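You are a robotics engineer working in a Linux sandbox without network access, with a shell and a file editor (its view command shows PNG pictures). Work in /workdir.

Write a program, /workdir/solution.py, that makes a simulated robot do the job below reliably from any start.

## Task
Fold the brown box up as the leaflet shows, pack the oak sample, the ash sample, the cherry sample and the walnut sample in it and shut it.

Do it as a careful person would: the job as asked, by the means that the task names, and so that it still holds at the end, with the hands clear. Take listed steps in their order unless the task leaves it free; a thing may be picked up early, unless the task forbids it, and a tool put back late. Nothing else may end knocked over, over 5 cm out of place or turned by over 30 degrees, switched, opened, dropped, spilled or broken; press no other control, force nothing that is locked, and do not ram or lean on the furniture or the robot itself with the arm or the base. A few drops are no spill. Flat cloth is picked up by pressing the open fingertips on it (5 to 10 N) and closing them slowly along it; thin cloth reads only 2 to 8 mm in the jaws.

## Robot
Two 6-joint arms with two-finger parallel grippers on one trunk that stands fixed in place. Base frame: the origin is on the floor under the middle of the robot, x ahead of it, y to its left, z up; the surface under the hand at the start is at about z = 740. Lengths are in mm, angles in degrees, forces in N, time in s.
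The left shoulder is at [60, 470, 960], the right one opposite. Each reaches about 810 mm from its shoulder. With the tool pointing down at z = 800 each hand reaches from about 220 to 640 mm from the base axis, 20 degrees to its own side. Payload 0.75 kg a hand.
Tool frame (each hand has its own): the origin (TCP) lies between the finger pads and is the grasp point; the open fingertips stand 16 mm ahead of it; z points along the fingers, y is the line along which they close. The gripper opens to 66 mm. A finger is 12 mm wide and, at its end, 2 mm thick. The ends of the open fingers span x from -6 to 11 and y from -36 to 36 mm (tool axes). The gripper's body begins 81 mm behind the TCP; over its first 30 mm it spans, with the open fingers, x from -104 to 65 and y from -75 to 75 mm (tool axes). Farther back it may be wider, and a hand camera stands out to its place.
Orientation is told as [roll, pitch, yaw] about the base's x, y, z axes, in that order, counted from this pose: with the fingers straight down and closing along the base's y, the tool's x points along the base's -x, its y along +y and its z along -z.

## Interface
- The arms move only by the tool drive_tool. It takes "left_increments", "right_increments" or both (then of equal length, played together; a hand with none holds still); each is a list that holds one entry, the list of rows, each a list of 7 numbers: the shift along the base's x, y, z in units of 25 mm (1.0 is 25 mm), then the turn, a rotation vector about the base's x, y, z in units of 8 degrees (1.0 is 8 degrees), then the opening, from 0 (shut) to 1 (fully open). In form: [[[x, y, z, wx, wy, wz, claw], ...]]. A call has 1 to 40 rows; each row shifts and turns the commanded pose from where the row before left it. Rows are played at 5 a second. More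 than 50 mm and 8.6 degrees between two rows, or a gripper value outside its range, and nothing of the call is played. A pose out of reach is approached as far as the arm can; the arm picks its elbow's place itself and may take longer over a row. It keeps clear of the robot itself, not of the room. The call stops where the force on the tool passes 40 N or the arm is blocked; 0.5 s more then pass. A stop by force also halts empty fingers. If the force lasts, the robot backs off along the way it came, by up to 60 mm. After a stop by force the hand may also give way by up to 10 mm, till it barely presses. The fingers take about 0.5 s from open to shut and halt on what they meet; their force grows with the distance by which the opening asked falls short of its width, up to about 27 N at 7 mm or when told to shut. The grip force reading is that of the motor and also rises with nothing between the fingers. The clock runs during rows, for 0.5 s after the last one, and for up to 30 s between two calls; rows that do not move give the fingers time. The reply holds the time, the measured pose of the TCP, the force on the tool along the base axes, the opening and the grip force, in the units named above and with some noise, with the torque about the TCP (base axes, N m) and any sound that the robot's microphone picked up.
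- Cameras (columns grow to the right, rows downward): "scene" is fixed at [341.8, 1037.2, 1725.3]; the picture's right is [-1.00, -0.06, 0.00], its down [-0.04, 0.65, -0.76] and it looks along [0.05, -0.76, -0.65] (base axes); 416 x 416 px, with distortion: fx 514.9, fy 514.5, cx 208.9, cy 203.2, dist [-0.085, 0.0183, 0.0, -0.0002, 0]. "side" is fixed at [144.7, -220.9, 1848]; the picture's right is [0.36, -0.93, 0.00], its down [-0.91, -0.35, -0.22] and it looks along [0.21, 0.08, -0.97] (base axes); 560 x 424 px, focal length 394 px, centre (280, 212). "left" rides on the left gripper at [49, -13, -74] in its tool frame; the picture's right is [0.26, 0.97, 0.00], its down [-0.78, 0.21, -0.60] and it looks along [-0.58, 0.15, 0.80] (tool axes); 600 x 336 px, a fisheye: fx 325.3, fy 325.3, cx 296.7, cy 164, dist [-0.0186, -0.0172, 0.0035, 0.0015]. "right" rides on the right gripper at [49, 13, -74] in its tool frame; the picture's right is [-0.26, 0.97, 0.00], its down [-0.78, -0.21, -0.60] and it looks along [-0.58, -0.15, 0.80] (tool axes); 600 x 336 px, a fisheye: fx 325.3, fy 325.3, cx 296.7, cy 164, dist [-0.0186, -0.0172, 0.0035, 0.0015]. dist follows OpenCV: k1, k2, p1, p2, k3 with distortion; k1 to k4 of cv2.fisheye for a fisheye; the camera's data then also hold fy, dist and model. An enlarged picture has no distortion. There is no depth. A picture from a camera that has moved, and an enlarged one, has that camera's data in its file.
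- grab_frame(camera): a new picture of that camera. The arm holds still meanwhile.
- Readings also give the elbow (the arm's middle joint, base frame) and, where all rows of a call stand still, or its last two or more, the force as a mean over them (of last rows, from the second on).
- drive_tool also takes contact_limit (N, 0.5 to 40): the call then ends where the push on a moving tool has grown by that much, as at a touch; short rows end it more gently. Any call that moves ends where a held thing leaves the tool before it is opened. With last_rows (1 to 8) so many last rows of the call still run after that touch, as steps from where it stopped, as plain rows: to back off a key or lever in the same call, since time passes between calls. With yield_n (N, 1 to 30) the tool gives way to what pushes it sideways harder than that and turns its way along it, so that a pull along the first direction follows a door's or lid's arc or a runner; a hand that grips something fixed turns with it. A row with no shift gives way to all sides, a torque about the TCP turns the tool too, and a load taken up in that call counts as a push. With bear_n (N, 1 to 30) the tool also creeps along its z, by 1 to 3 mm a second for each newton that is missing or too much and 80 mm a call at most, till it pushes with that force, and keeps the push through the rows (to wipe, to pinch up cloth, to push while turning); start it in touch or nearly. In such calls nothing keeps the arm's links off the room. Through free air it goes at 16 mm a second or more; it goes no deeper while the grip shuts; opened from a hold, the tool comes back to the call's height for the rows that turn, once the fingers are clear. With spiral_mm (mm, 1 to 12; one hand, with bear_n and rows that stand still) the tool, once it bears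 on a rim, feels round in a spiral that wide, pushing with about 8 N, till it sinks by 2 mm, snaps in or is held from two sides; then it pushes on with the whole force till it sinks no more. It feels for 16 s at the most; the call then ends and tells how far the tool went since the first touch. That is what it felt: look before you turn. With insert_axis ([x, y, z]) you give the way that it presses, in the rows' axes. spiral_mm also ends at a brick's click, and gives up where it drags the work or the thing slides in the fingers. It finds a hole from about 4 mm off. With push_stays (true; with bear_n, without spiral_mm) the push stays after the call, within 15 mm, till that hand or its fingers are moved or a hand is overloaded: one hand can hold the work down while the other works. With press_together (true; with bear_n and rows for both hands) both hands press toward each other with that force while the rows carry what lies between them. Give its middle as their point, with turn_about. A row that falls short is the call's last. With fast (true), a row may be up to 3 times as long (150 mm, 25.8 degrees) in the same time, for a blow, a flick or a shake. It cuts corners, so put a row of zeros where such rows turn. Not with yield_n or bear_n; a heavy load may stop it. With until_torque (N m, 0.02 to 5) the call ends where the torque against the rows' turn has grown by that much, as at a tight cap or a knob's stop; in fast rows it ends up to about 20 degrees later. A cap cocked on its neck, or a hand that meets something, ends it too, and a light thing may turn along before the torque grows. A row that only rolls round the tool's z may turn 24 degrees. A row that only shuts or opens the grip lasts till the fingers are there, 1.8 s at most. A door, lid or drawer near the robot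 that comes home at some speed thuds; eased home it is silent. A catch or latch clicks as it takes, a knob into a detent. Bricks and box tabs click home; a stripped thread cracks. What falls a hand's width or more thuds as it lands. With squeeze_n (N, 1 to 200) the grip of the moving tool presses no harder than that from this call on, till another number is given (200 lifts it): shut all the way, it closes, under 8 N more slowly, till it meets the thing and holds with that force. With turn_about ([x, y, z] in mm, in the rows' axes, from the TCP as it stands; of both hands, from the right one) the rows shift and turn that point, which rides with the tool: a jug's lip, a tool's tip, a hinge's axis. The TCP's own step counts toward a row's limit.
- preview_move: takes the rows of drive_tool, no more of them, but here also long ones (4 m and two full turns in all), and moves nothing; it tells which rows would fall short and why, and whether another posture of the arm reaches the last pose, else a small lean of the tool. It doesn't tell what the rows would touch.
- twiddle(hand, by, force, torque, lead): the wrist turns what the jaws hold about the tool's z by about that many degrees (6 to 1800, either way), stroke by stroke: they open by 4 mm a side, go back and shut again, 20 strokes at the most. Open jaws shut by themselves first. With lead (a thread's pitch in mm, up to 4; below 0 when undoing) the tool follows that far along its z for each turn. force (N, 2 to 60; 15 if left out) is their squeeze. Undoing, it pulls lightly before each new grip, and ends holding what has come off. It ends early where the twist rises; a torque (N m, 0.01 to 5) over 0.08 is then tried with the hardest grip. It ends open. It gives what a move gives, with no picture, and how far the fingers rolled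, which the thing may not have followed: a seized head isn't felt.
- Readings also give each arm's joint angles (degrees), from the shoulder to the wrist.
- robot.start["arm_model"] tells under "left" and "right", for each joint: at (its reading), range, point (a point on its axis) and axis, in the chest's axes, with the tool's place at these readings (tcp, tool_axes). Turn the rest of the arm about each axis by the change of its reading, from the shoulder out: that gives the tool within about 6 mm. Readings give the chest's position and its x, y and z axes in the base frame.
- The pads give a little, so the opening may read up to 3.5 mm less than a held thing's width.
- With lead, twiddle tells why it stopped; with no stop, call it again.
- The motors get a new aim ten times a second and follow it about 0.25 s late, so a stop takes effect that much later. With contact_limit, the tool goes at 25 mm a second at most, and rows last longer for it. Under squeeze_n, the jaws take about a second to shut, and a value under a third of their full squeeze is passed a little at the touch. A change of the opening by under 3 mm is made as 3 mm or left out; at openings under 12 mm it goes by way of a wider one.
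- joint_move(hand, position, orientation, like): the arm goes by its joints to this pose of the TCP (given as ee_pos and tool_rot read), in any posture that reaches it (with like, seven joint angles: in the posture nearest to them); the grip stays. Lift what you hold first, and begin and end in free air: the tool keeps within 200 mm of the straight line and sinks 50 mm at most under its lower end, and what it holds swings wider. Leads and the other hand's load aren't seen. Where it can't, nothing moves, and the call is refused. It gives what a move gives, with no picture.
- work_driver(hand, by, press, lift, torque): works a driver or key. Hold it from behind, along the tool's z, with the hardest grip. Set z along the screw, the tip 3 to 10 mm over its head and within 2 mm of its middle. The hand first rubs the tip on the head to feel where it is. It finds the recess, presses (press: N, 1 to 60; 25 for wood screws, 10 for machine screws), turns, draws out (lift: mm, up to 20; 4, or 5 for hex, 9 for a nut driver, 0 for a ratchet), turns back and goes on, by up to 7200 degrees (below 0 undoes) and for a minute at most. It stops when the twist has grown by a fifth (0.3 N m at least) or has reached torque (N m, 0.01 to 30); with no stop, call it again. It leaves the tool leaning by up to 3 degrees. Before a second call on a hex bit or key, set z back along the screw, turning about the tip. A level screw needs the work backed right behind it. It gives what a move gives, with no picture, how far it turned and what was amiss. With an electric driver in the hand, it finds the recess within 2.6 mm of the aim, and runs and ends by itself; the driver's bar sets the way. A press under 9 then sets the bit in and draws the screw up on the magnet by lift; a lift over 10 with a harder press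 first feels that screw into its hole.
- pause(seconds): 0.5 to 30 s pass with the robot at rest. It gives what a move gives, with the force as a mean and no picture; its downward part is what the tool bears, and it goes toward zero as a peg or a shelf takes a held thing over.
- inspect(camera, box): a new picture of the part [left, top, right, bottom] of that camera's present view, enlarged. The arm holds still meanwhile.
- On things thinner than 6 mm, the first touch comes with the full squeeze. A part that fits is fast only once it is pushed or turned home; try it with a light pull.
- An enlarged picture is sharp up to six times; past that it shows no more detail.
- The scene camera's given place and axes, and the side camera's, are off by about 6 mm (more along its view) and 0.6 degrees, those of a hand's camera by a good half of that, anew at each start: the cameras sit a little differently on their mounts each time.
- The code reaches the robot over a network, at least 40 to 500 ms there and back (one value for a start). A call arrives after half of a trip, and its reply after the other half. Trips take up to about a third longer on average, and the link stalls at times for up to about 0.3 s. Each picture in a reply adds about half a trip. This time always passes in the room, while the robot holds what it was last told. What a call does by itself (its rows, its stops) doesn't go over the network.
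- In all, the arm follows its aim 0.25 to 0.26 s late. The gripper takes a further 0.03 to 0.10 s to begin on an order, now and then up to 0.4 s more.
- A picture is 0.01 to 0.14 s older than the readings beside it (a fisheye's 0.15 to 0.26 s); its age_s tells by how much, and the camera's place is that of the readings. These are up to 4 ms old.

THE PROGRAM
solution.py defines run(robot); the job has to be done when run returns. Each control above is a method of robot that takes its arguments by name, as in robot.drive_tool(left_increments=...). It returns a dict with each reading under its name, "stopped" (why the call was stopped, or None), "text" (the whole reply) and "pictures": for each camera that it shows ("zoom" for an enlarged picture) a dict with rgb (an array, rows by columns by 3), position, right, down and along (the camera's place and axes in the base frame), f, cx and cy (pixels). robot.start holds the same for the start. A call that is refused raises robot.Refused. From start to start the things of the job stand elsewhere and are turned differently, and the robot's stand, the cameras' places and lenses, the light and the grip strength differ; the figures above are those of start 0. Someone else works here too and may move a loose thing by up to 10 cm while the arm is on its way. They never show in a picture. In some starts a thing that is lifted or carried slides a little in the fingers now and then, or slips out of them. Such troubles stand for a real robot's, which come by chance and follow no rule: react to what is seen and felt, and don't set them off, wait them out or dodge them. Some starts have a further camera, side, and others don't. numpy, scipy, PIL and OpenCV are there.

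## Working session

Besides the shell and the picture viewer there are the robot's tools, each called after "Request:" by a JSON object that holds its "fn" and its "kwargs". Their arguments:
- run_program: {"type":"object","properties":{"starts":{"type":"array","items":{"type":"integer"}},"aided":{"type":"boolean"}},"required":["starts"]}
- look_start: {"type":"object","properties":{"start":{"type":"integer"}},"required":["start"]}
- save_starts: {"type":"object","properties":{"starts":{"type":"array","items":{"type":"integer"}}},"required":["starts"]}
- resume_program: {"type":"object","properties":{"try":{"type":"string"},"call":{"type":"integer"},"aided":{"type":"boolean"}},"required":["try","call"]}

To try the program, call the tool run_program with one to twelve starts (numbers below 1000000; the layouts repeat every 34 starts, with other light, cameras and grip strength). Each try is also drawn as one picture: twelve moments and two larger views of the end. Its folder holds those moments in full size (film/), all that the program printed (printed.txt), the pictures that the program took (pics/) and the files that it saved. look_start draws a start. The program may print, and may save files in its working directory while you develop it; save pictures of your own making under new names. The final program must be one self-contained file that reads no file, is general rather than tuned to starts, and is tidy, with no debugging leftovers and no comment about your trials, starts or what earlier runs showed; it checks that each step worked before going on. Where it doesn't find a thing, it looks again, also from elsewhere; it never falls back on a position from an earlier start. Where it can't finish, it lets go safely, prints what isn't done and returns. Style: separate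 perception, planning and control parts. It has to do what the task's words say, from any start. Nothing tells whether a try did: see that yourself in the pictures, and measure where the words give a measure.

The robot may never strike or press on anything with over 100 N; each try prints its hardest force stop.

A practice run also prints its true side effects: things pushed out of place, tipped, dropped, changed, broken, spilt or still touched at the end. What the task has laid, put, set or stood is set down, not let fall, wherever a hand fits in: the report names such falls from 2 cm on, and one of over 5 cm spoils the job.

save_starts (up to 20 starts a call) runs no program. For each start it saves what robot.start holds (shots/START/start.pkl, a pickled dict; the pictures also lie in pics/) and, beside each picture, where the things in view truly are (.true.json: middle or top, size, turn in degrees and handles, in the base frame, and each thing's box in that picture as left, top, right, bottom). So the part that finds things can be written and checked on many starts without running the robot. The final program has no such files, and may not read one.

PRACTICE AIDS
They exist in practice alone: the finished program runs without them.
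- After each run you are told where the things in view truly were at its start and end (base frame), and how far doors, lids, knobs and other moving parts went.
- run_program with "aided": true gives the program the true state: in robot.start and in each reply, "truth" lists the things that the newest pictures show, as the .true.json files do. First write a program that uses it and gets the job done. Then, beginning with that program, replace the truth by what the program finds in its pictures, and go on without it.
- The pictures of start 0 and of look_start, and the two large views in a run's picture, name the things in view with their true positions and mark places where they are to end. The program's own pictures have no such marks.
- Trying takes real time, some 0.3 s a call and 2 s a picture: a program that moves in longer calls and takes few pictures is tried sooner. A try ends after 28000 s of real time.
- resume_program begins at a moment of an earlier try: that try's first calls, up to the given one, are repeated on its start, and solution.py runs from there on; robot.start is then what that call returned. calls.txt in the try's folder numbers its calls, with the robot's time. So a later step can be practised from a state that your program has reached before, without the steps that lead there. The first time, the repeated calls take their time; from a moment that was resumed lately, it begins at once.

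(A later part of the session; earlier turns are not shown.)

```bash
cd /workdir && sed -n 420,730p src/60_job.py
```

```text
    def sweep(self, arm, fold, top, dwell):
        """Gets a fingertip under a nipped panel and folds it well over, so that it keeps part of the angle."""
        self.move(arm, fold.foot(6), fold.foot(6, 5), fold.foot(-2, 5, 6), speed=0.6)
        self.move(arm, *[fold.behind(angle) for angle in np.linspace(12, top - 18, 16)])
        arm.anchor()
        last = fold.behind(top).placed(self.survey.box)
        for shorts in ((18, 15, 12, 9, 6), (4,), (2,), (0,)):
            self.move(arm, *[fold.behind(top - short) for short in shorts], speed=0.5)
            if (arm.tool.p - last.tool.p) @ unit(last.push) > 2.5:
                break
        self.rig.play({arm: [arm.aim]}, rest=5 * dwell)
        back = 0.6 * top - 12
        self.move(arm, *[fold.behind(angle, effort=max(0, angle - back - 15) / (top - back))
                         for angle in np.linspace(top, back, 8)], speed=1.3)
        self.rig.lift(arm, 55)

    def fold_up(self, arm, fold, nip, top, dwell, stays):
        """Folds a panel so that it stays at about an angle; twice, if it springs back too far."""
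        for _ in range(2):
            if self.angles.get(fold.name, 0) < 25:
                self.nip(arm, fold, nip)
            else:
                self.travel(arm, fold.foot(6).copy(shift=70 * Z))
            self.angles[fold.name] = stays
            self.sweep(arm, fold, top, dwell)
            self.withdraw(arm, *(15 * Z - 65 * fold.outward))
            self.angles[fold.name] = seen = self.survey.crease_angle(self.scout.see_box(arm), fold.name)
            if seen >= stays - 5:
                return
        self.confirm(fold.name, seen, stays - 12)

    def fold_ear(self, arm, name, side, end, top):
        self.travel(arm, ear_aim(side, end, -55).copy(shift=55 * Z))
        self.scout.see_box(arm)
        self.move(arm, *[ear_aim(side, end, angle) for angle in np.linspace(-55, top, 14)], speed=0.8, rest=20)
        self.move(arm, *[ear_aim(side, end, angle, 0) for angle in np.linspace(top, 50, 6)],
                  ear_aim(side, end, 50, 0).copy(shift=50 * Z), speed=1.2)
        self.angles[name] = 0.59 * top
        self.confirm(name, self.survey.ear_angle(self.rig.look(arm.hand), name), 62)

    def raise_side(self, side):
        self.hold_floor()
        self.fold_up(self.fore, side_fold(side, -55), 27, 146, 5, 86)
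        self.angles.update({end + TAG[side]: -12 for end in ("front ear", "back ear")})

    def fold_front_ear(self, side):
        self.hold_floor()
        self.fold_ear(self.fore, "front ear" + TAG[side], side, -1, 143 if side > 0 else 136)

    def right_sides(self):
        """Folding the ears has made the sides lean out again."""
        arm = self.fore
        self.hold_floor()
        for fold in (side_fold(-1, -20), side_fold(1, -20)):
            self.travel(arm, fold.behind(66, effort=0).copy(shift=30 * Z))
            self.move(arm, fold.behind(66, effort=0), fold.behind(80, effort=0), fold.behind(93, effort=0.5), speed=0.7, rest=3)
            self.move(arm, fold.behind(70, effort=0), fold.behind(70, effort=0).copy(shift=35 * Z))
            self.confirm(fold.name, self.survey.crease_angle(self.rig.look(arm.hand), fold.name), 72)

    def curl_front(self):
        """Lifts the inner wall and bends the top's outer crease well over, while the front wall stays low."""
        rig, arm = self.rig, self.fore
        self.hold_floor()
        scoop = [fingertip(vec(0, y, z), at_front(35), OPENING, -Y, push)
                 for y, z, push in ((-204, 6, 0 * Z), (-204, 0, -3 * Z), (-191, 0, 3 * (Y - Z)))]
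        if self.angles.get("top", 0) < 20:
            self.nip(arm, Fold("inner wall", vec(0, -148.5, 0), -Y, 48.1, 170, at_front(0), 12), 29, firm=8)
        else:
            self.travel(arm, scoop[0].copy(shift=70 * Z))
        self.move(arm, *scoop, speed=0.6)
        self.move(arm, scooping_aim(5, 9, 8, 1), scooping_aim(20, 12, 10, 1.5), scooping_aim(36, 13, 10, 1.5), speed=0.6)
        self.move(arm, scooping_aim(22, 8, 6), scooping_aim(12, 4, 4), scooping_aim(10, 4, 4, gap=22))
        rig.lift(arm, 45)
        behind = leading_aim(14, 5, 5, 20, gap=12)
        self.move(arm, behind.copy(shift=45 * Z), behind, squeeze_n=200)
        rig.settle(arm)
        self.move(arm, leading_aim(14, 5, 5, 20, (1, 0)), leading_aim(25, 10, 9, 20, (2.5, 0)),
                  leading_aim(33, 18, 15, 20, (3, -1.5)), leading_aim(36, 30, 20, 30, (2.5, -1.5)), speed=0.5)
        self.move(arm, leading_aim(39, 44, 21, 40, (2, -1.5)), leading_aim(43, 56, 21, 50, (1.5, -2)), speed=0.5)
        self.move(arm, curling_aim(30, 58, 26, 4), curling_aim(18, 70, 26, 4), speed=0.5)
        self.move(arm, curling_aim(17, 88, 24, 4), speed=0.4)
        self.move(arm, curling_aim(15, 100, 22, 4), speed=0.4, rest=5)
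        self.move(arm, curling_aim(15, 75, 16, 1), curling_aim(15, 58, 12, 0, gap=8), speed=0.6)
        rig.lift(arm, 75)
        self.angles.update(front=13, top=60, inner=12)
        self.confirm("top", self.survey.crease_angle(rig.look(arm.hand), "top"), 45)

    def pinch_roll(self):
        """Squeezes the inner wall against the front wall, rocking the hand so that the tabs find their slots."""
        rig, arm = self.rig, self.fore
        for _ in range(3):
            self.move(arm, pinching_aim(11, 24, -7), speed=0.7, rest=0, squeeze_n=200)
            self.move(arm, pinching_aim(11, 0, -7), rest=2)
            self.move(arm, pinching_aim(12, 0, 9), speed=0.5, rest=2)
            if arm.width < 11:
                break
        self.move(arm, pinching_aim(12, 0, 8, 15), pinching_aim(11, 0, -7, 19), speed=0.5, rest=4)
        self.move(arm, pinching_aim(11, 0, -7), pinching_aim(11, 18, -7), speed=0.7)
        rig.grip(arm, 35)
        rig.lift(arm, 60)

    def roll_front(self):
        """Raises the front wall and rolls the inner wall over the ears, into the box."""
        rig, arm, low = self.rig, self.fore, self.angles["front"]
        self.hold_floor()
        first = raising_aim(low, 0, gap=14)
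        self.travel(arm, first.copy(shift=vec(0, -25, 80)))
        self.move(arm, first.copy(shift=vec(0, -12, 18)), first.copy(shift=3 * Z))
        rig.settle(arm)
        for angles in ((13, 22, 32, 42), (52, 62), (70, 78), (86,)):
            self.move(arm, *[raising_aim(max(angle, low)) for angle in angles], speed=0.5)
        for way in ((56, 14, 0, 9, 43), (60, 15, 1), (75, 20, 5), (72, 36, 7),
                    (70, 50, 7), (70, 65, 6), (72, 80, 4), (74, 95, 3)):
            self.move(arm, folding_aim(*way), speed=0.5)
        rig.clicks = 0
        self.pinch_roll()
        self.travel(arm, viewing(vec(0, -110, 30), at_front(0), 210))
        self.angles.update(self.survey.fitting([rig.look(arm.hand)], FRONT_SHAPES)[0])
        self.confirm("front", self.angles["front"], 80)

    def lock_front(self):
        """Presses the roll down until both tabs have clicked into their slots."""
        rig, arm = self.rig, self.fore
        self.hold_floor()
        above = fingertip(vec(0, -86.5, 62), upright(-Y), OPENING)
        for _ in range(3):
            self.travel(arm, above)
            rig.settle(arm)
            for press in (8, 16, 24):
                self.move(arm, above.copy(shift=-9 * Z, push=-press * Z), rest=2)
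            rig.lift(arm, 40)
            if rig.clicks >= 2:
                self.angles.update({name + tag: 89.5 for name in ("side", "front ear") for tag in "+-"})
                return
            self.travel(arm, pinching_aim(70, 30, -7))
            self.pinch_roll()
        raise Trouble("the tabs do not click into their slots")

    def crease_lid(self, fold, top, dwell, stays):
        """Folds a wing or the flap, while the lid still lies on the table."""
        self.hold(self.fore, vec(0, 150, 0), -Y, 45, 20)
        self.fold_up(self.aft, fold, 24, top, dwell, stays)

    def fold_back_ear(self, side):
        self.hold_roll()
        self.fold_ear(self.aft, "back ear" + TAG[side], side, 1, 143)

    def swing(self, top, flip):
        """Gets two fingertips behind the raised lid and swings it up with the back wall."""
        start, bent = max(self.gape - 16, 6.5), self.angles.get("lid", 0)
        self.travel(self.aft, swinging_aim(start, flip, bent).copy(shift=45 * opening_out(min(start + 8, 90))))
        self.move(self.aft, *[swinging_aim(angle, flip, bent) for angle in np.linspace(start, max(start, 62), 8)], speed=1.2)
        self.move(self.aft, *[swinging_aim(angle, flip, bent) for angle in np.linspace(max(start, 62), top, 14)])

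    @property
    def gape(self):
        """How far the lid has come up from the table and over the box."""
        return self.angles.get("back", 0) + self.angles.get("lid", 0)

    def see_lid(self):
        """Measures the lid's angle and the box's place, with both hands off it."""
        self.scout.stand_over()
        views = [self.rig.look(name) for name in (self.fore.hand, *self.scout.cameras)]
        shapes = self.survey.fitting(views, LID_SHAPES)
        self.angles.update(shapes[len(shapes) // 2])
        self.scout.see_box(self.fore)

    def lift_lid(self):
        """Lifts the lid by its flap, far enough for it to stay off the table."""
        rig, arm = self.rig, self.aft
        self.travel(arm, lifting_aim(0, 40, 70))
        self.scout.see_box(arm)
        self.move(arm, lifting_aim(0, 40))
        rig.settle(arm)
        rig.grip(arm, 0, squeeze_n=200)
        self.move(arm, *[lifting_aim(angle, 0) for angle in np.linspace(0, 54, 8)], rest=15)
        self.move(arm, *[lifting_aim(angle, 0) for angle in np.linspace(54, 22, 5)], speed=1.3, rest=0)
        self.move(arm, lifting_aim(22, 50), lifting_aim(22, 50, 45))
        self.angles["back"] = 18
        self.confirm("back", self.survey.crease_angle(rig.look(arm.hand), "back", 40), 12)

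    def raise_back(self):
        """Folds the back wall up against the ears, with the lid. Let go, they lean back half way."""
        rig, arm = self.rig, self.aft
        rig.travel({arm: lifting_aim(self.gape, 40, 70).placed(self.survey.box)})
        self.hold(self.fore, vec(0, -45, 0), -Y, 10, 14)
        if self.gape < 12:
            self.lift_lid()
        self.swing(100, 1)
        rig.robot.pause(seconds=5)
        self.move(arm, *[swinging_aim(angle).copy(push=(0, 0, 0)) for angle in np.linspace(100, 25, 12)],
                  swinging_aim(25).copy(push=(0, 0, 0), shift=45 * opening_out(33)), speed=1.4)
        self.angles["back"] = 35
        self.withdraw(arm, 0, 70, 40)
        self.see_lid()
        self.confirm("back", self.angles["back"], 24)
        rig.travel({self.fore: standing_by(self.fore.hand)})

    def lower_lid(self):
        """Swings the lid over the box until its wings are inside, and keeps it there."""
        bent = self.angles["lid"]
        middle = float(np.clip(95 + bent, 134, 149))
        if self.gape < 140:
            self.hold_roll()
        self.swing(middle, -1)
        self.withdraw(self.fore, 0, -80, 60)
        self.move(self.aft, *[swinging_aim(angle, -1, bent) for angle in np.linspace(middle, 155, 5)], speed=0.7)
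        self.angles.update(back=88, lid=67)
        if self.aft.astray > 9:
            raise Trouble("the lid's wings do not go in")

    def tuck_flap(self):
        """Takes the lid over, tucks its flap in behind the front wall and presses it home against a backstop."""
        rig, aft, fore = self.rig, self.aft, self.fore
        self.travel(fore, tucking_aim(25, 50, gap=25).copy(shift=vec(0, -70, 20)))
        self.move(fore, tucking_aim(25, 50, gap=25), tucking_aim(25, 50, gap=8))
        rig.settle(fore)
        self.move(fore, tucking_aim(25, 50), tucking_aim(22, 56), speed=0.7)
        if fore.astray > 12:
            raise Trouble("the fingers miss the flap")
        self.withdraw(aft, 0, 60, 10)
        self.move(aft, backstop_aim(112, 75), backstop_aim(108, 8), backstop_aim(95, 6), speed=1.3)
        rig.settle(aft)
        self.move(aft, backstop_aim(95, 0, 3), backstop_aim(95, 0, 14), speed=0.7)
        box = self.survey.box
        self.survey.unsettle(0, 0, box.shifted(box.R @ Y * ((box.inverse() @ (aft.tool @ aft.aim.at))[1] - 94.5)))
        self.move(fore, tucking_aim(21, 66), tucking_aim(19.5, 78), tucking_aim(19, 90), speed=0.6)
        fore.anchor()
        self.move(fore, tucking_aim(18, 103), speed=0.6)
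        self.move(fore, tucking_aim(13, 101, 26), speed=0.5)
        self.move(fore, tucking_aim(8, 95, 17), speed=0.5)
        self.move(fore, tucking_aim(6, 45, 12), tucking_aim(0, 0, 9).copy(push=-4 * Z), speed=0.6, rest=25)
        self.move(fore, tucking_aim(0, 0, 9, gap=5), tucking_aim(0, 0, 9, gap=70))
        self.move(aft, backstop_aim(95, 0), backstop_aim(110, 10), backstop_aim(130, 120), speed=1.5)

    def shut(self):
        self.see_lid()
        self.lower_lid()
        self.tuck_flap()
        self.see_lid()
        if self.gape < 172:
            raise Trouble("the lid does not stay shut")


class Job:
    """The steps in their order, and what is done when one of them fails."""

    def __init__(self, robot):
        self.rig = Rig(robot)
        self.scout = Scout(self.rig)
        self.folder, self.packer = Folder(self.rig, self.scout), Packer(self.rig, self.scout)

    def steps(self):
        folder, sides = self.folder, {"far": 1, "near": -1}
        return [("finding the box and the samples", self.scout.explore),
                ("making room", self.packer.make_room),
                ("laying the blank out", folder.lay_out),
                *[(f"raising the {word} side", partial(folder.raise_side, side)) for word, side in sides.items()],
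                *[(f"folding the {word} front ear", partial(folder.fold_front_ear, side)) for word, side in sides.items()],
                ("righting the sides", folder.right_sides),
                ("curling the inner wall", folder.curl_front),
                ("rolling the front wall over", folder.roll_front),
                ("locking its tabs", folder.lock_front),
                *[(f"folding the {word} wing", partial(folder.crease_lid, wing_fold(side), 172, 4, 99))
                  for word, side in sides.items()],
                ("folding the flap", partial(folder.crease_lid, flap_fold(), 108, 0, 56)),
                *[(f"folding the {word} back ear", partial(folder.fold_back_ear, side)) for word, side in sides.items()],
                ("raising the back wall", folder.raise_back),
                *[(f"packing the {name} sample", partial(self.packer.pack, name)) for name in ("oak", "ash", "cherry", "walnut")],
                ("counting the samples", self.packer.count),
                ("shutting the box", folder.shut)]

    def recover(self):
        """Finds the box anew, and brings it back if it has left the working place."""
        self.rig.travel({arm: standing_by(hand) for hand, arm in self.rig.arms.items()})
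        if self.folder.laid_out:
            self.folder.lay_out(slack=16)
        elif self.scout.chart:
            self.scout.find_box()

    def attempt(self, what, step):
        """Tries a step up to three times. Tells whether it came off."""
        for again in (False, True, True):
            try:
                if again:
                    self.recover()
                step()
                return True
            except Trouble as trouble:
                print(f"While {what}: {trouble}.")
                self.rig.let_go()
        return False


def run(robot):
    job = Job(robot)
    steps = job.steps()
    for index, (what, step) in enumerate(steps):
        if not job.attempt(what, step):
            print("Not done: " + ", ".join(what for what, _ in steps[index:]) + ".")
            return
    print("The box is folded, packed and shut.")
```

```bash
cd /workdir && cat src/20_vision.py
```

```text
# ======================================================================================
# Perception
# ======================================================================================

class View:
    """A picture with its camera: pose has the picture's right, down and viewing direction as axes.

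    The layer card is 1 where card shows, -1 where the table does, and 0 elsewhere.
    """

    def __init__(self, picture, name, joints=None):
        self.name, self.joints = name, joints
        self.rgb = np.asarray(picture["rgb"])
        axes = np.column_stack([picture["right"], picture["down"], picture["along"]]).astype(float)
        u, _, vt = np.linalg.svd(axes)
        self.pose = Pose(picture["position"], u @ vt)
        self.focal = vec(picture["f"], picture.get("fy", picture["f"]))
        self.centre = vec(picture["cx"], picture["cy"])
        self.dist = picture.get("dist")
        self.fisheye = picture.get("model") == "fisheye"
        self.size = vec(self.rgb.shape[1], self.rgb.shape[0])
        self.colour = cv2.GaussianBlur(self.rgb.astype(np.float32), (0, 0), 0.7)
        self.card = card_like(self.colour).astype(np.float32) - table_like(self.colour)

    def project(self, points, pose=None):
        """Pixels of base-frame points; points outside the lens's field come out far off the picture."""
        pose = pose or self.pose
        c = (np.asarray(points, float) - pose.p) @ pose.R
        if self.fisheye:
            r = np.maximum(np.hypot(c[..., 0], c[..., 1]), 1e-9)
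            t = np.arctan2(r, c[..., 2])
            valid = t < 1.3
            bent = t * (1 + sum(k * t ** (2 * i + 2) for i, k in enumerate(self.dist)))
            n = c[..., :2] * (bent / r)[..., None]
        else:
            n = c[..., :2] / np.maximum(c[..., 2:], 1e-6)
            r2 = np.minimum((n * n).sum(-1), 4.0)
            valid = (c[..., 2] > 1) & (r2 < 1.2)
            if self.dist is not None:
                k1, k2, p1, p2, k3 = self.dist
                x, y = n[..., 0], n[..., 1]
                g = 1 + r2 * (k1 + r2 * (k2 + r2 * k3))
                n = np.stack([x * g + 2 * p1 * x * y + p2 * (r2 + 2 * x * x),
                              y * g + p1 * (r2 + 2 * y * y) + 2 * p2 * x * y], -1)
        return np.where(valid[..., None], n * self.focal + self.centre, -1e4)

    def contains(self, pixels, margin=1.0):
        return ((pixels >= margin) & (pixels <= self.size - margin)).all(-1)

    def sample(self, pixels, layer=None):
        """The colours, or another layer's values, at pixels (rows x columns x 2); zero outside the picture."""
        p = (pixels - 0.5).astype(np.float32)
        return cv2.remap(self.colour if layer is None else layer, p[..., 0], p[..., 1], cv2.INTER_LINEAR)


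def blueness(colour):
    """About 0.4 on the blue table, 0 on grey or black things and -0.25 on card, in light and shade alike."""
    return (colour[..., 2] - colour[..., 0]) / (colour[..., 2] + colour[..., 0] + 25.0)


def table_like(colour):
    blue = colour[..., 2]
    return (blueness(colour) > np.interp(blue, (40, 100, 170, 250), (0.33, 0.24, 0.14, 0.06))) & (blue > 40)


def card_like(colour):
    return (blueness(colour) < -0.07) & (colour[..., 0] > 50)


def wood_like(colour):
    """True for card, too, and for the white labels."""
    return ~table_like(colour) & (colour[..., 0] > np.where(blueness(colour) < -0.1, 28, 110))


def table_grid(step, low=(100, -760), high=(900, 760), z=TABLE_Z):
    xs, ys = np.meshgrid(np.arange(low[0], high[0], step), np.arange(low[1], high[1], step), indexing="ij")
    return np.stack([xs, ys, np.full(xs.shape, float(z))], -1)


def find_blank(views, step=5.0):
    """Rough pose of the flat blank: its shape is matched to a top view made of all pictures."""
    grid = table_grid(step, (-300, -1000), (1100, 1000), TABLE_Z + CARD)
    card = sum(view.sample(view.project(grid), view.card) for view in views)
    half = int(400 / step)
    best = (-np.inf, None)
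    for yaw in range(0, 360, 3):
        shape = np.zeros((2 * half + 1, 2 * half + 1), np.uint8)
        for _, _, _, outline in PANELS.values():
            points = np.array(outline) @ turn(Z, yaw)[:2, :2].T / step + half
            cv2.fillPoly(shape, [np.round(points[:, ::-1] * 16).astype(np.int32)], 1, shift=4)
        rim = (cv2.dilate(shape, np.ones((9, 9))) - shape).astype(np.float32)
        score = cv2.matchTemplate(card, shape.astype(np.float32) - rim, cv2.TM_CCORR)
        _, top, _, (column, row) = cv2.minMaxLoc(score)
        if top > best[0]:
            best = (top, box_frame(*grid[row + half, column + half, :2], yaw))
    return best[1]


def _rim(outline, spacing=4.0):
    """Points round a panel on both its faces, and the way that its edge runs at each."""
    points, runs = [], []
    for a, b in zip(outline, np.roll(outline, -1, 0)):
        count = max(1, int(np.linalg.norm(b - a) / spacing))
        points += [a + (b - a) * i / count for i in range(count)]
        runs += [unit(b - a) * (i > 0) for i in range(count)]
    points, runs = np.array(points), np.column_stack([runs, np.zeros(len(runs))])
    return np.array([np.column_stack([points, np.full(len(points), z)]) for z in (0, CARD)]), np.array([runs, runs])


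RIMS = {name: _rim(np.array(panel[3], float)) for name, panel in PANELS.items()}


def silhouette(view, camera, angles, scale=1, names=PANELS):
    """Mask of these panels of the box in a picture; the camera's pose is given in the box's frame."""
    mask = np.zeros((view.size[::-1] * scale).astype(int), np.uint8)
    poses = panel_poses(angles)
    for name in names:
        pixels = view.project(poses[name] @ RIMS[name][0], camera)
        pixels = pixels[:, (pixels[..., 0] > -1e3).all(0)]
        if pixels.shape[1] > 2:
            pixels = np.round((np.clip(pixels, -3e3, 3e3) * scale - 0.5) * 8).astype(np.int32)
            for face in (pixels[0], pixels[1], (pixels[0] + pixels[1]) // 2):
                cv2.fillPoly(mask, [np.ascontiguousarray(face)], 1, shift=3)
    return mask


def edge_offsets(view, pixels, normals, reach, inside=card_like):
    """How far along its normal each pixel is from a step from a thing to the table, and where there is a clear one."""
    steps = np.arange(-reach - 4, reach + 4.01, 0.5)
    colour = view.sample(pixels[:, None] + steps[None, :, None] * normals[:, None])
    contrast = colour[..., 2] - colour[..., 0]
    inner, outer = slice(0, -12), slice(12, None)
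    fits = inside(colour)[:, inner] & table_like(colour)[:, outer]
    rise = np.where(fits, contrast[:, 8:-4] - contrast[:, 4:-8], -1.0)
    rise = rise * np.exp(-0.5 * (steps[6:-6] / (1.2 * reach)) ** 2)
    index = rise.argmax(1)
    rows = np.arange(len(pixels))
    window = contrast[rows[:, None], index[:, None] + np.arange(13)]
    slope = np.maximum(np.diff(window, axis=1), 0) ** 2 + 1e-6
    offset = steps[index] + 0.25 + 0.5 * (slope @ np.arange(12)) / slope.sum(1)
    return offset, (rise[rows, index] > 4) & view.contains(pixels + offset[:, None] * normals, 4)


def outline_points(view, camera, angles):
    """Points of the box that lie on its outline in a picture, with pixels and outward normals."""
    poses = panel_poses(angles)
    points = np.vstack([(poses[name] @ RIMS[name][0]).reshape(-1, 3) for name in PANELS])
    runs = np.vstack([RIMS[name][1].reshape(-1, 3) @ poses[name].R.T for name in PANELS])
    pixels = view.project(points, camera)
    along = view.project(points + runs, camera) - pixels
    length = np.linalg.norm(along, axis=1)
    keep = view.contains(pixels, 8) & (length > 0.05) & (length < 20)
    points, pixels = points[keep], pixels[keep]
    across = along[keep][:, ::-1] * vec(1, -1) / length[keep, None]
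    mask = silhouette(view, camera, angles, 3)

    def covered(distance):
        columns, rows = ((pixels + distance * across) * 3).astype(int).T
        return mask[rows, columns] > 0

    ahead = ~covered(0.6) & ~covered(4) & covered(-4)
    behind = ~covered(-0.6) & ~covered(-4) & covered(4)
    across[behind] *= -1
    return points[ahead | behind], pixels[ahead | behind], across[ahead | behind]


def softened(residuals, scale):
    """Residuals whose squares add up to a loss that grows only slowly for outliers."""
    return np.sign(residuals) * np.sqrt(np.log1p((residuals / scale) ** 2))


# With a larger share of table in the box's place, the box is not where it is thought to be.
ASKEW = 0.08


class Survey:
    """A Kalman filter over the joints' reading errors, the cameras' mounting errors and the box's place."""

    SLOTS = {"left": slice(0, 12), "right": slice(12, 24), "scene": slice(24, 30), "side": slice(30, 36)}
    BOX = slice(36, 39)
    PICTURE_NOISE = np.diag(vec(0.6, 0.6, 0.6, 0.12, 0.12, 0.12) ** 2)

    def __init__(self):
        self.angles = {}
        self.forget()

    def forget(self):
        arm = [0.8, 0.8, 0.8, 2.0, 2.0, 2.0] + [2.5] * 3 + [0.35] * 3
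        fixed = [7.0] * 3 + [0.7] * 3
        self.state = np.zeros(39)
        self.spread = np.diag(np.square(arm * 2 + fixed * 2 + [0.0] * 3))

    @property
    def box(self):
        return box_frame(*self.state[self.BOX])

    def offsets(self, hand):
        return self.state[self.SLOTS[hand]][:6]

    def unsettle(self, mm, degrees, box=None):
        """The box may have moved by about so much, from where it was or from a new guess."""
        if box is not None:
            self.state[self.BOX] = (*box.p[:2], box.yaw)
        self.spread[self.BOX, self.BOX] += np.diag(vec(mm, mm, degrees) ** 2)

    def camera(self, view, state=None):
        """Where the camera truly was."""
        errors = (self.state if state is None else state)[self.SLOTS[view.name]]
        if view.joints is None:
            return nudged(view.pose, errors)
        mount = arm_chain(view.name, view.joints)[0].inverse() @ view.pose
        return arm_chain(view.name, view.joints + errors[:6])[0] @ nudged(mount, errors[6:])

    def camera_in_box(self, view, state=None):
        state = self.state if state is None else state
        return box_frame(*state[self.BOX]).inverse() @ self.camera(view, state)

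    def absorb(self, view):
        """Fits the box's outline to a picture and learns from it. Tells whether it fitted."""
        guess = self.camera_in_box(view)
        moved = [self.camera_in_box(view, self.state + 0.01 * e) for e in np.eye(len(self.state))]
        slope = np.array([np.r_[m.p - guess.p, turn_between(guess.R, m.R)] for m in moved]).T / 0.01
        expected = slope @ self.spread @ slope.T + self.PICTURE_NOISE
        root = np.linalg.cholesky(expected)
        x = np.zeros(6)
        for reach in (36, 24, 16, 10, 6, 4, 3):
            points, pixels, normals = outline_points(view, nudged(guess, root @ x), self.angles)
            if len(points) < 25:
                return False
            offset, clear = edge_offsets(view, pixels, normals, reach)
            if clear.sum() < 25:
                return False
            points, normals, found = points[clear], normals[clear], (pixels + offset[:, None] * normals)[clear]

            def misfit(x):
                gaps = ((view.project(points, nudged(guess, root @ x)) - found) * normals).sum(1)
                return np.r_[0.5 * softened(gaps, max(0.7, reach / 5)), x]

            fit = least_squares(misfit, x, max_nfev=20)
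            x = fit.x
        if np.median(np.abs(fit.fun[:-6])) > 0.4 or np.linalg.norm(x) > 7:
            return False
        gain = self.spread @ slope.T @ np.linalg.inv(expected)
        self.state = self.state + gain @ root @ x
        self.spread = self.spread - gain @ (expected - root @ np.linalg.inv(fit.jac.T @ fit.jac) @ root.T) @ gain.T
        return True

    def missing(self, view):
        """The share of the box, as far as a picture should show it, in whose place there is table."""
        mask = cv2.erode(silhouette(view, self.camera_in_box(view), self.angles), np.ones((5, 5)))
        seen = view.card[mask > 0]
        return (seen < 0).sum() / (np.abs(seen).sum() + 300)

    def seek(self, views):
        """The pose near the last one in which the box, folded as it is, covers the most card and the least table."""
        poses = panel_poses(self.angles)
        points = np.vstack([poses[name] @ (0.8 * rim[1, ::6] + 0.2 * rim[1].mean(0)) for name, (rim, _) in RIMS.items()])
        shifts = table_grid(10, (-120, -120), (121, 121), 0).reshape(-1, 1, 3)
        frames = [box_frame(*self.box.p[:2], self.box.yaw + spin) for spin in range(-32, 33, 4)]
        scores = np.array([sum(view.sample(view.project(frame @ points + shifts, self.camera(view)), view.card).sum(1)
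                               for view in views) for frame in frames])
        frame, shift = np.unravel_index(scores.argmax(), scores.shape)
        return frames[frame].shifted(shifts[shift, 0])

    def fitting(self, views, shapes):
        """Those of these sets of crease angles with which the box, but for its floppy ears, fits the pictures."""
        outline = partial(silhouette, names=[name for name in PANELS if "ear" not in name])
        scores = np.array([sum(view.card[outline(view, self.camera_in_box(view), {**self.angles, **shape}) > 0].sum()
                               for view in views) for shape in shapes])
        return [shape for shape, score in zip(shapes, scores) if score > scores.max() - 100]

    def crease_angle(self, view, name, top=112):
        """The highest angle of a crease that fits the box's outline in a picture."""
        return self.fitting([view], [{name: angle} for angle in range(0, top + 1, 2)])[-1][name]

    def ear_angle(self, view, name):
        """An ear is seen against card: this is the angle at which its rim lies on the strongest edges."""
        camera, points, runs = self.camera_in_box(view), RIMS[name][0].mean(0), RIMS[name][1][0]
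        free = (np.abs(points[:, 1]) > FLOOR_Y + 15) & runs.any(1)

        def strength(angle):
            pose = panel_poses({**self.angles, name: angle})[name]
            pixels = view.project(pose @ points[free], camera)
            along = view.project(pose @ (points + runs)[free], camera) - pixels
            across = along[:, ::-1] * vec(1, -1) / (np.linalg.norm(along, axis=1, keepdims=True) + 1e-6)
            colour = view.sample(pixels[:, None] + np.arange(-6, 7, 3)[:, None] * across[:, None])
            steps = np.abs(np.diff(np.log(colour + 10), axis=1)).max(2).sum(1)
            lit = colour.max(2).min(1) > 22
            return np.minimum(steps[lit], 0.8).sum() / (lit.sum() + 6)

        return max(range(-45, 124, 3), key=strength)
```

```bash
cd /workdir && cat src/50_control.py; cat exp/mk2.py
```

```text
# ======================================================================================
# Control
# ======================================================================================

class Trouble(Exception):
    """A step did not come off."""


class Slipped(Trouble):
    """What a hand carried has left it."""


class Arm:
    """One arm. Turns true tool poses into orders that allow for its sag, friction and softness."""

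    FRICTION = vec(0.2, 0.64, 0.34, 0.07, 0.0, 0.15)
    GIVE = np.degrees(1 / vec(46, 200, 190, 100, 90, 10.4))
    TRAIL = vec(0.25, 0.0, 0.0, 0.05, 0.45, 0.2)

    def __init__(self, hand, survey, reading):
        self.hand, self.survey = hand, survey
        self.note(reading)
        self.opening = min(OPENING, self.width)
        self.heading = np.zeros(6)
        self.goal = self.joints
        self.order = self.joints + self.sag(self.joints)
        self.aim = Aim(self.tool, self.opening)

    def note(self, reading):
        R = Rotation.from_euler("xyz", reading[self.hand + "_tool_rot"], degrees=True).as_matrix() @ TOOL_DOWN
        listed = np.delete(np.array(reading[self.hand + "_joint angles"], float), 2)
        exact = arm_joints(self.hand, Pose(reading[self.hand + "_ee_pos"], R))
        self.joints = exact if exact is not None and np.abs(exact - listed).max() < 1 else listed
        self.width = reading[self.hand + "_gripper_width"]
        self.force = np.array(reading[self.hand + "_contact_force"], float)

    @property
    def tool(self):
        return arm_chain(self.hand, self.joints + self.survey.offsets(self.hand))[0]

    @property
    def astray(self):
        """How far the tool is from its aim."""
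        return distance(self.tool, self.aim.tool)

    @property
    def pushing(self):
        return self.aim.push.any()

    @property
    def loaded(self):
        """Whether the jaws are shut on something as wide as a sample."""
        return self.opening == 0 and abs(self.width + 1.5 - SAMPLE[1]) < 5

    def sag(self, q):
        tool, _, points = arm_chain(self.hand, q)
        elbow, wrist, hand = (np.linalg.norm((p - points[0])[:2]) for p in (points[2], points[3], tool @ (-110 * Z)))
        return vec(0, -(0.9 * elbow + 0.9 * wrist + 1.9 * hand) / 1000, -0.2, 0, 0, 0)

    def bend(self, q, aim):
        """How far beyond the goal the joints have to be told to go, to push as wanted."""
        tool, axes, points = arm_chain(self.hand, q)
        return self.GIVE * (np.cross(axes, (tool @ aim.at - points) / 1000) @ aim.push)

    def solve(self, tool):
        q = arm_joints(self.hand, tool)
        if q is None:
            raise Trouble(f"the {self.hand} hand cannot reach {np.round(tool.p)}")
        return q - self.survey.offsets(self.hand)

    def rows(self, aims):
        """Rows for drive_tool that pass through these aims, one row each."""
        rows = []
        for aim in aims:
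            goal = self.solve(aim.tool)
            step = goal - self.goal
            self.heading = np.clip(self.heading + step / 0.15, -1, 1)
            order = goal + self.sag(goal) + self.FRICTION * self.heading + self.bend(goal, aim)
            rows.append(self.row(order + self.TRAIL * step * (aim is not aims[-1]), aim.opening))
            self.goal, self.aim = goal, aim
        return rows

    def row(self, order, opening):
        before, after = arm_chain(self.hand, self.order)[0], arm_chain(self.hand, order)[0]
        shift, spin = after.p - before.p, turn_between(before.R, after.R)
        share = min(1.0, 49.5 / max(np.linalg.norm(shift), 1e-9), 8.5 / max(np.linalg.norm(spin), 1e-9))
        if share < 1:
            order = arm_joints(self.hand, nudged(before, share * np.r_[shift, spin]))
        self.order, self.opening = order, opening
        return [float(v) for v in (*(share * shift / 25), *(share * spin / 8), np.clip(opening / OPENING, 0, 1))]

    def anchor(self, trust=1.0):
        """At rest, the joints show where the standing order truly lies, given that the push is as planned."""
        shown = self.joints + self.sag(self.joints) + self.FRICTION * self.heading + self.bend(self.joints, self.aim)
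        self.order = self.order + trust * (shown - self.order)
        self.goal = self.joints

    def halted(self):
        """After a stop, the arm is told to stay where it stands, and pushes no more."""
        self.heading, self.aim = np.zeros(6), Aim(self.tool, self.opening)
        self.anchor()


class Rig:
    """Both arms and the cameras."""

    def __init__(self, robot):
        self.robot, self.survey = robot, Survey()
        self.arms = {hand: Arm(hand, self.survey, robot.start) for hand in SHOULDER}
        self.reply, self.clicks = robot.start, 0

    def play(self, ways, rest=1, carrying=False, **options):
        """Plays a list of aims for each arm that is to move, together."""
        count = max((len(aims) + rest for aims in ways.values()), default=0)
        ways = {arm: aims + [aims[-1].copy() for _ in range(count - len(aims))] for arm, aims in ways.items()}
        done = 0
        while done < count:
            standing = {arm: arm.aim for arm in self.arms.values() if arm not in ways}
            self.drive({arm: arm.rows(aims[done:done + 40]) for arm, aims in ways.items()}, **options)
            stop = self.reply["stopped"]
            if not stop:
                if "out of reach" in self.reply["text"] and max(arm.astray for arm in ways) > 30:
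                    for arm in ways:
                        arm.halted()
                    raise Trouble("a pose is out of reach")
                done += 40
                continue
            for arm in self.arms.values():
                arm.halted()
            pressing_on = {arm: arm.rows([aim, aim.copy()]) for arm, aim in standing.items() if aim.push.any()}
            if pressing_on:
                self.drive(pressing_on)
            if "left the tool" not in stop:
                raise Trouble(stop)
            if carrying:
                raise Slipped("a sample slipped from the fingers")
            row = re.search(r"row (\d+)", stop)
            done += max(1, int(row.group(1)) - 1) if row else 40

    def drive(self, rows, **options):
        try:
            self.reply = self.robot.drive_tool(**{arm.hand + "_increments": [r] for arm, r in rows.items()}, **options)
        except self.robot.Refused as refusal:
            for arm in rows:
                arm.halted()
            raise Trouble(f"a move was refused ({refusal})") from refusal
        self.clicks += sum(line.count("click") for line in self.reply["text"].splitlines() if "heard" in line)
        for arm in self.arms.values():
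            arm.note(self.reply)

    def move(self, arm, *aims, speed=1.0, **options):
        self.play({arm: straight(arm.aim, aims, speed)}, **options)

    def settle(self, arm, **options):
        """Takes out what is left of the error, in free air."""
        for _ in range(3):
            if arm.astray < 2:
                return
            arm.anchor(0.75)
            self.play({arm: [arm.aim]}, **options)

    def travel(self, goals, least=95.0, **options):
        """Takes hands through free air to these aims, over the box and at least so high over the table."""
        ways = {}
        for arm, aim in goals.items():
            if arm.pushing:
                self.lift(arm, 30)
            height = clearance(self.survey.box, self.survey.angles, arm.tool.p, aim.tool.p, least)
            ways[arm] = detour(arm.hand, arm.aim, aim, height)
        self.play(ways, rest=2, **options)
        for arm in goals:
            arm.anchor()

    def lift(self, arm, by):
        """Stops pushing and goes straight up."""
        free = arm.aim.copy(push=(0, 0, 0))
        self.move(arm, free, free.copy(shift=by * Z), speed=1.5, rest=0)

    def grip(self, arm, opening, rest=2, **options):
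        self.play({arm: [arm.aim.copy(opening=opening)]}, rest=rest, **options)

    def let_go(self):
        """Sets down what a hand still carries, and takes both hands up, off the work."""
        for arm in self.arms.values():
            if arm.loaded:
                with suppress(Trouble):
                    self.move(arm, arm.aim.copy(shift=(TABLE_Z + 22 - arm.tool.p[2]) * Z), contact_limit=10)
            with suppress(Trouble):
                opening = max(arm.opening, min(arm.width + 14, OPENING))
                self.move(arm, arm.aim.copy(opening=opening, push=(0, 0, 0)), squeeze_n=200)
                self.lift(arm, max(TABLE_Z + 110 - arm.tool.p[2], 10))

    def look(self, camera):
        picture = self.robot.grab_frame(camera=camera)["pictures"][camera]
        return View(picture, camera, self.arms[camera].joints if camera in self.arms else None)
"""mk2.py [last] [RUN START[,START] INDEX]: dev build; with RUN: to be resumed before step INDEX"""
import sys,glob,os
state={}; last=int(sys.argv[1]) if len(sys.argv)>1 else 99
if len(sys.argv)>2:
  for st in sys.argv[3].split(','):
    d=glob.glob(f'/workdir/runs/{int(sys.argv[2]):03d}_start{st}')[0]
    L=[l for l in open(d+'/state.txt') if l.split()[1]==sys.argv[4]][-1].split()
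    t=float(L[2]); state[t]=L[3]
    calls=[l.split() for l in open(d+'/calls.txt')]
    c=min((c for c in calls if c[0].isdigit()),key=lambda c:abs(float(c[1])-t+0.1))
    print('resume',d.split('/')[-1],c[:2],t)
SRC=''.join(open(f).read() for f in sorted(glob.glob('/workdir/src/*.py')))
for a,b in (("        if np.median(np.abs(fit.fun[:-6])) > 0.4","        self.quality = (clear.sum(), len(clear), np.median(np.abs(fit.fun[:-6])) * 1.4, np.linalg.norm(x))\n"),("        return [shape for shape, score in zip","        self.scores = scores\n")):
    assert SRC.count(a)==1; SRC=SRC.replace(a,b+a)
open('/workdir/solution.py','w').write(SRC+f'STATE={state!r}\nLAST={last}\n'+open('/workdir/exp/lib2.py').read()+(open(os.environ['EXTRA']).read() if 'EXTRA' in os.environ else ''))
```

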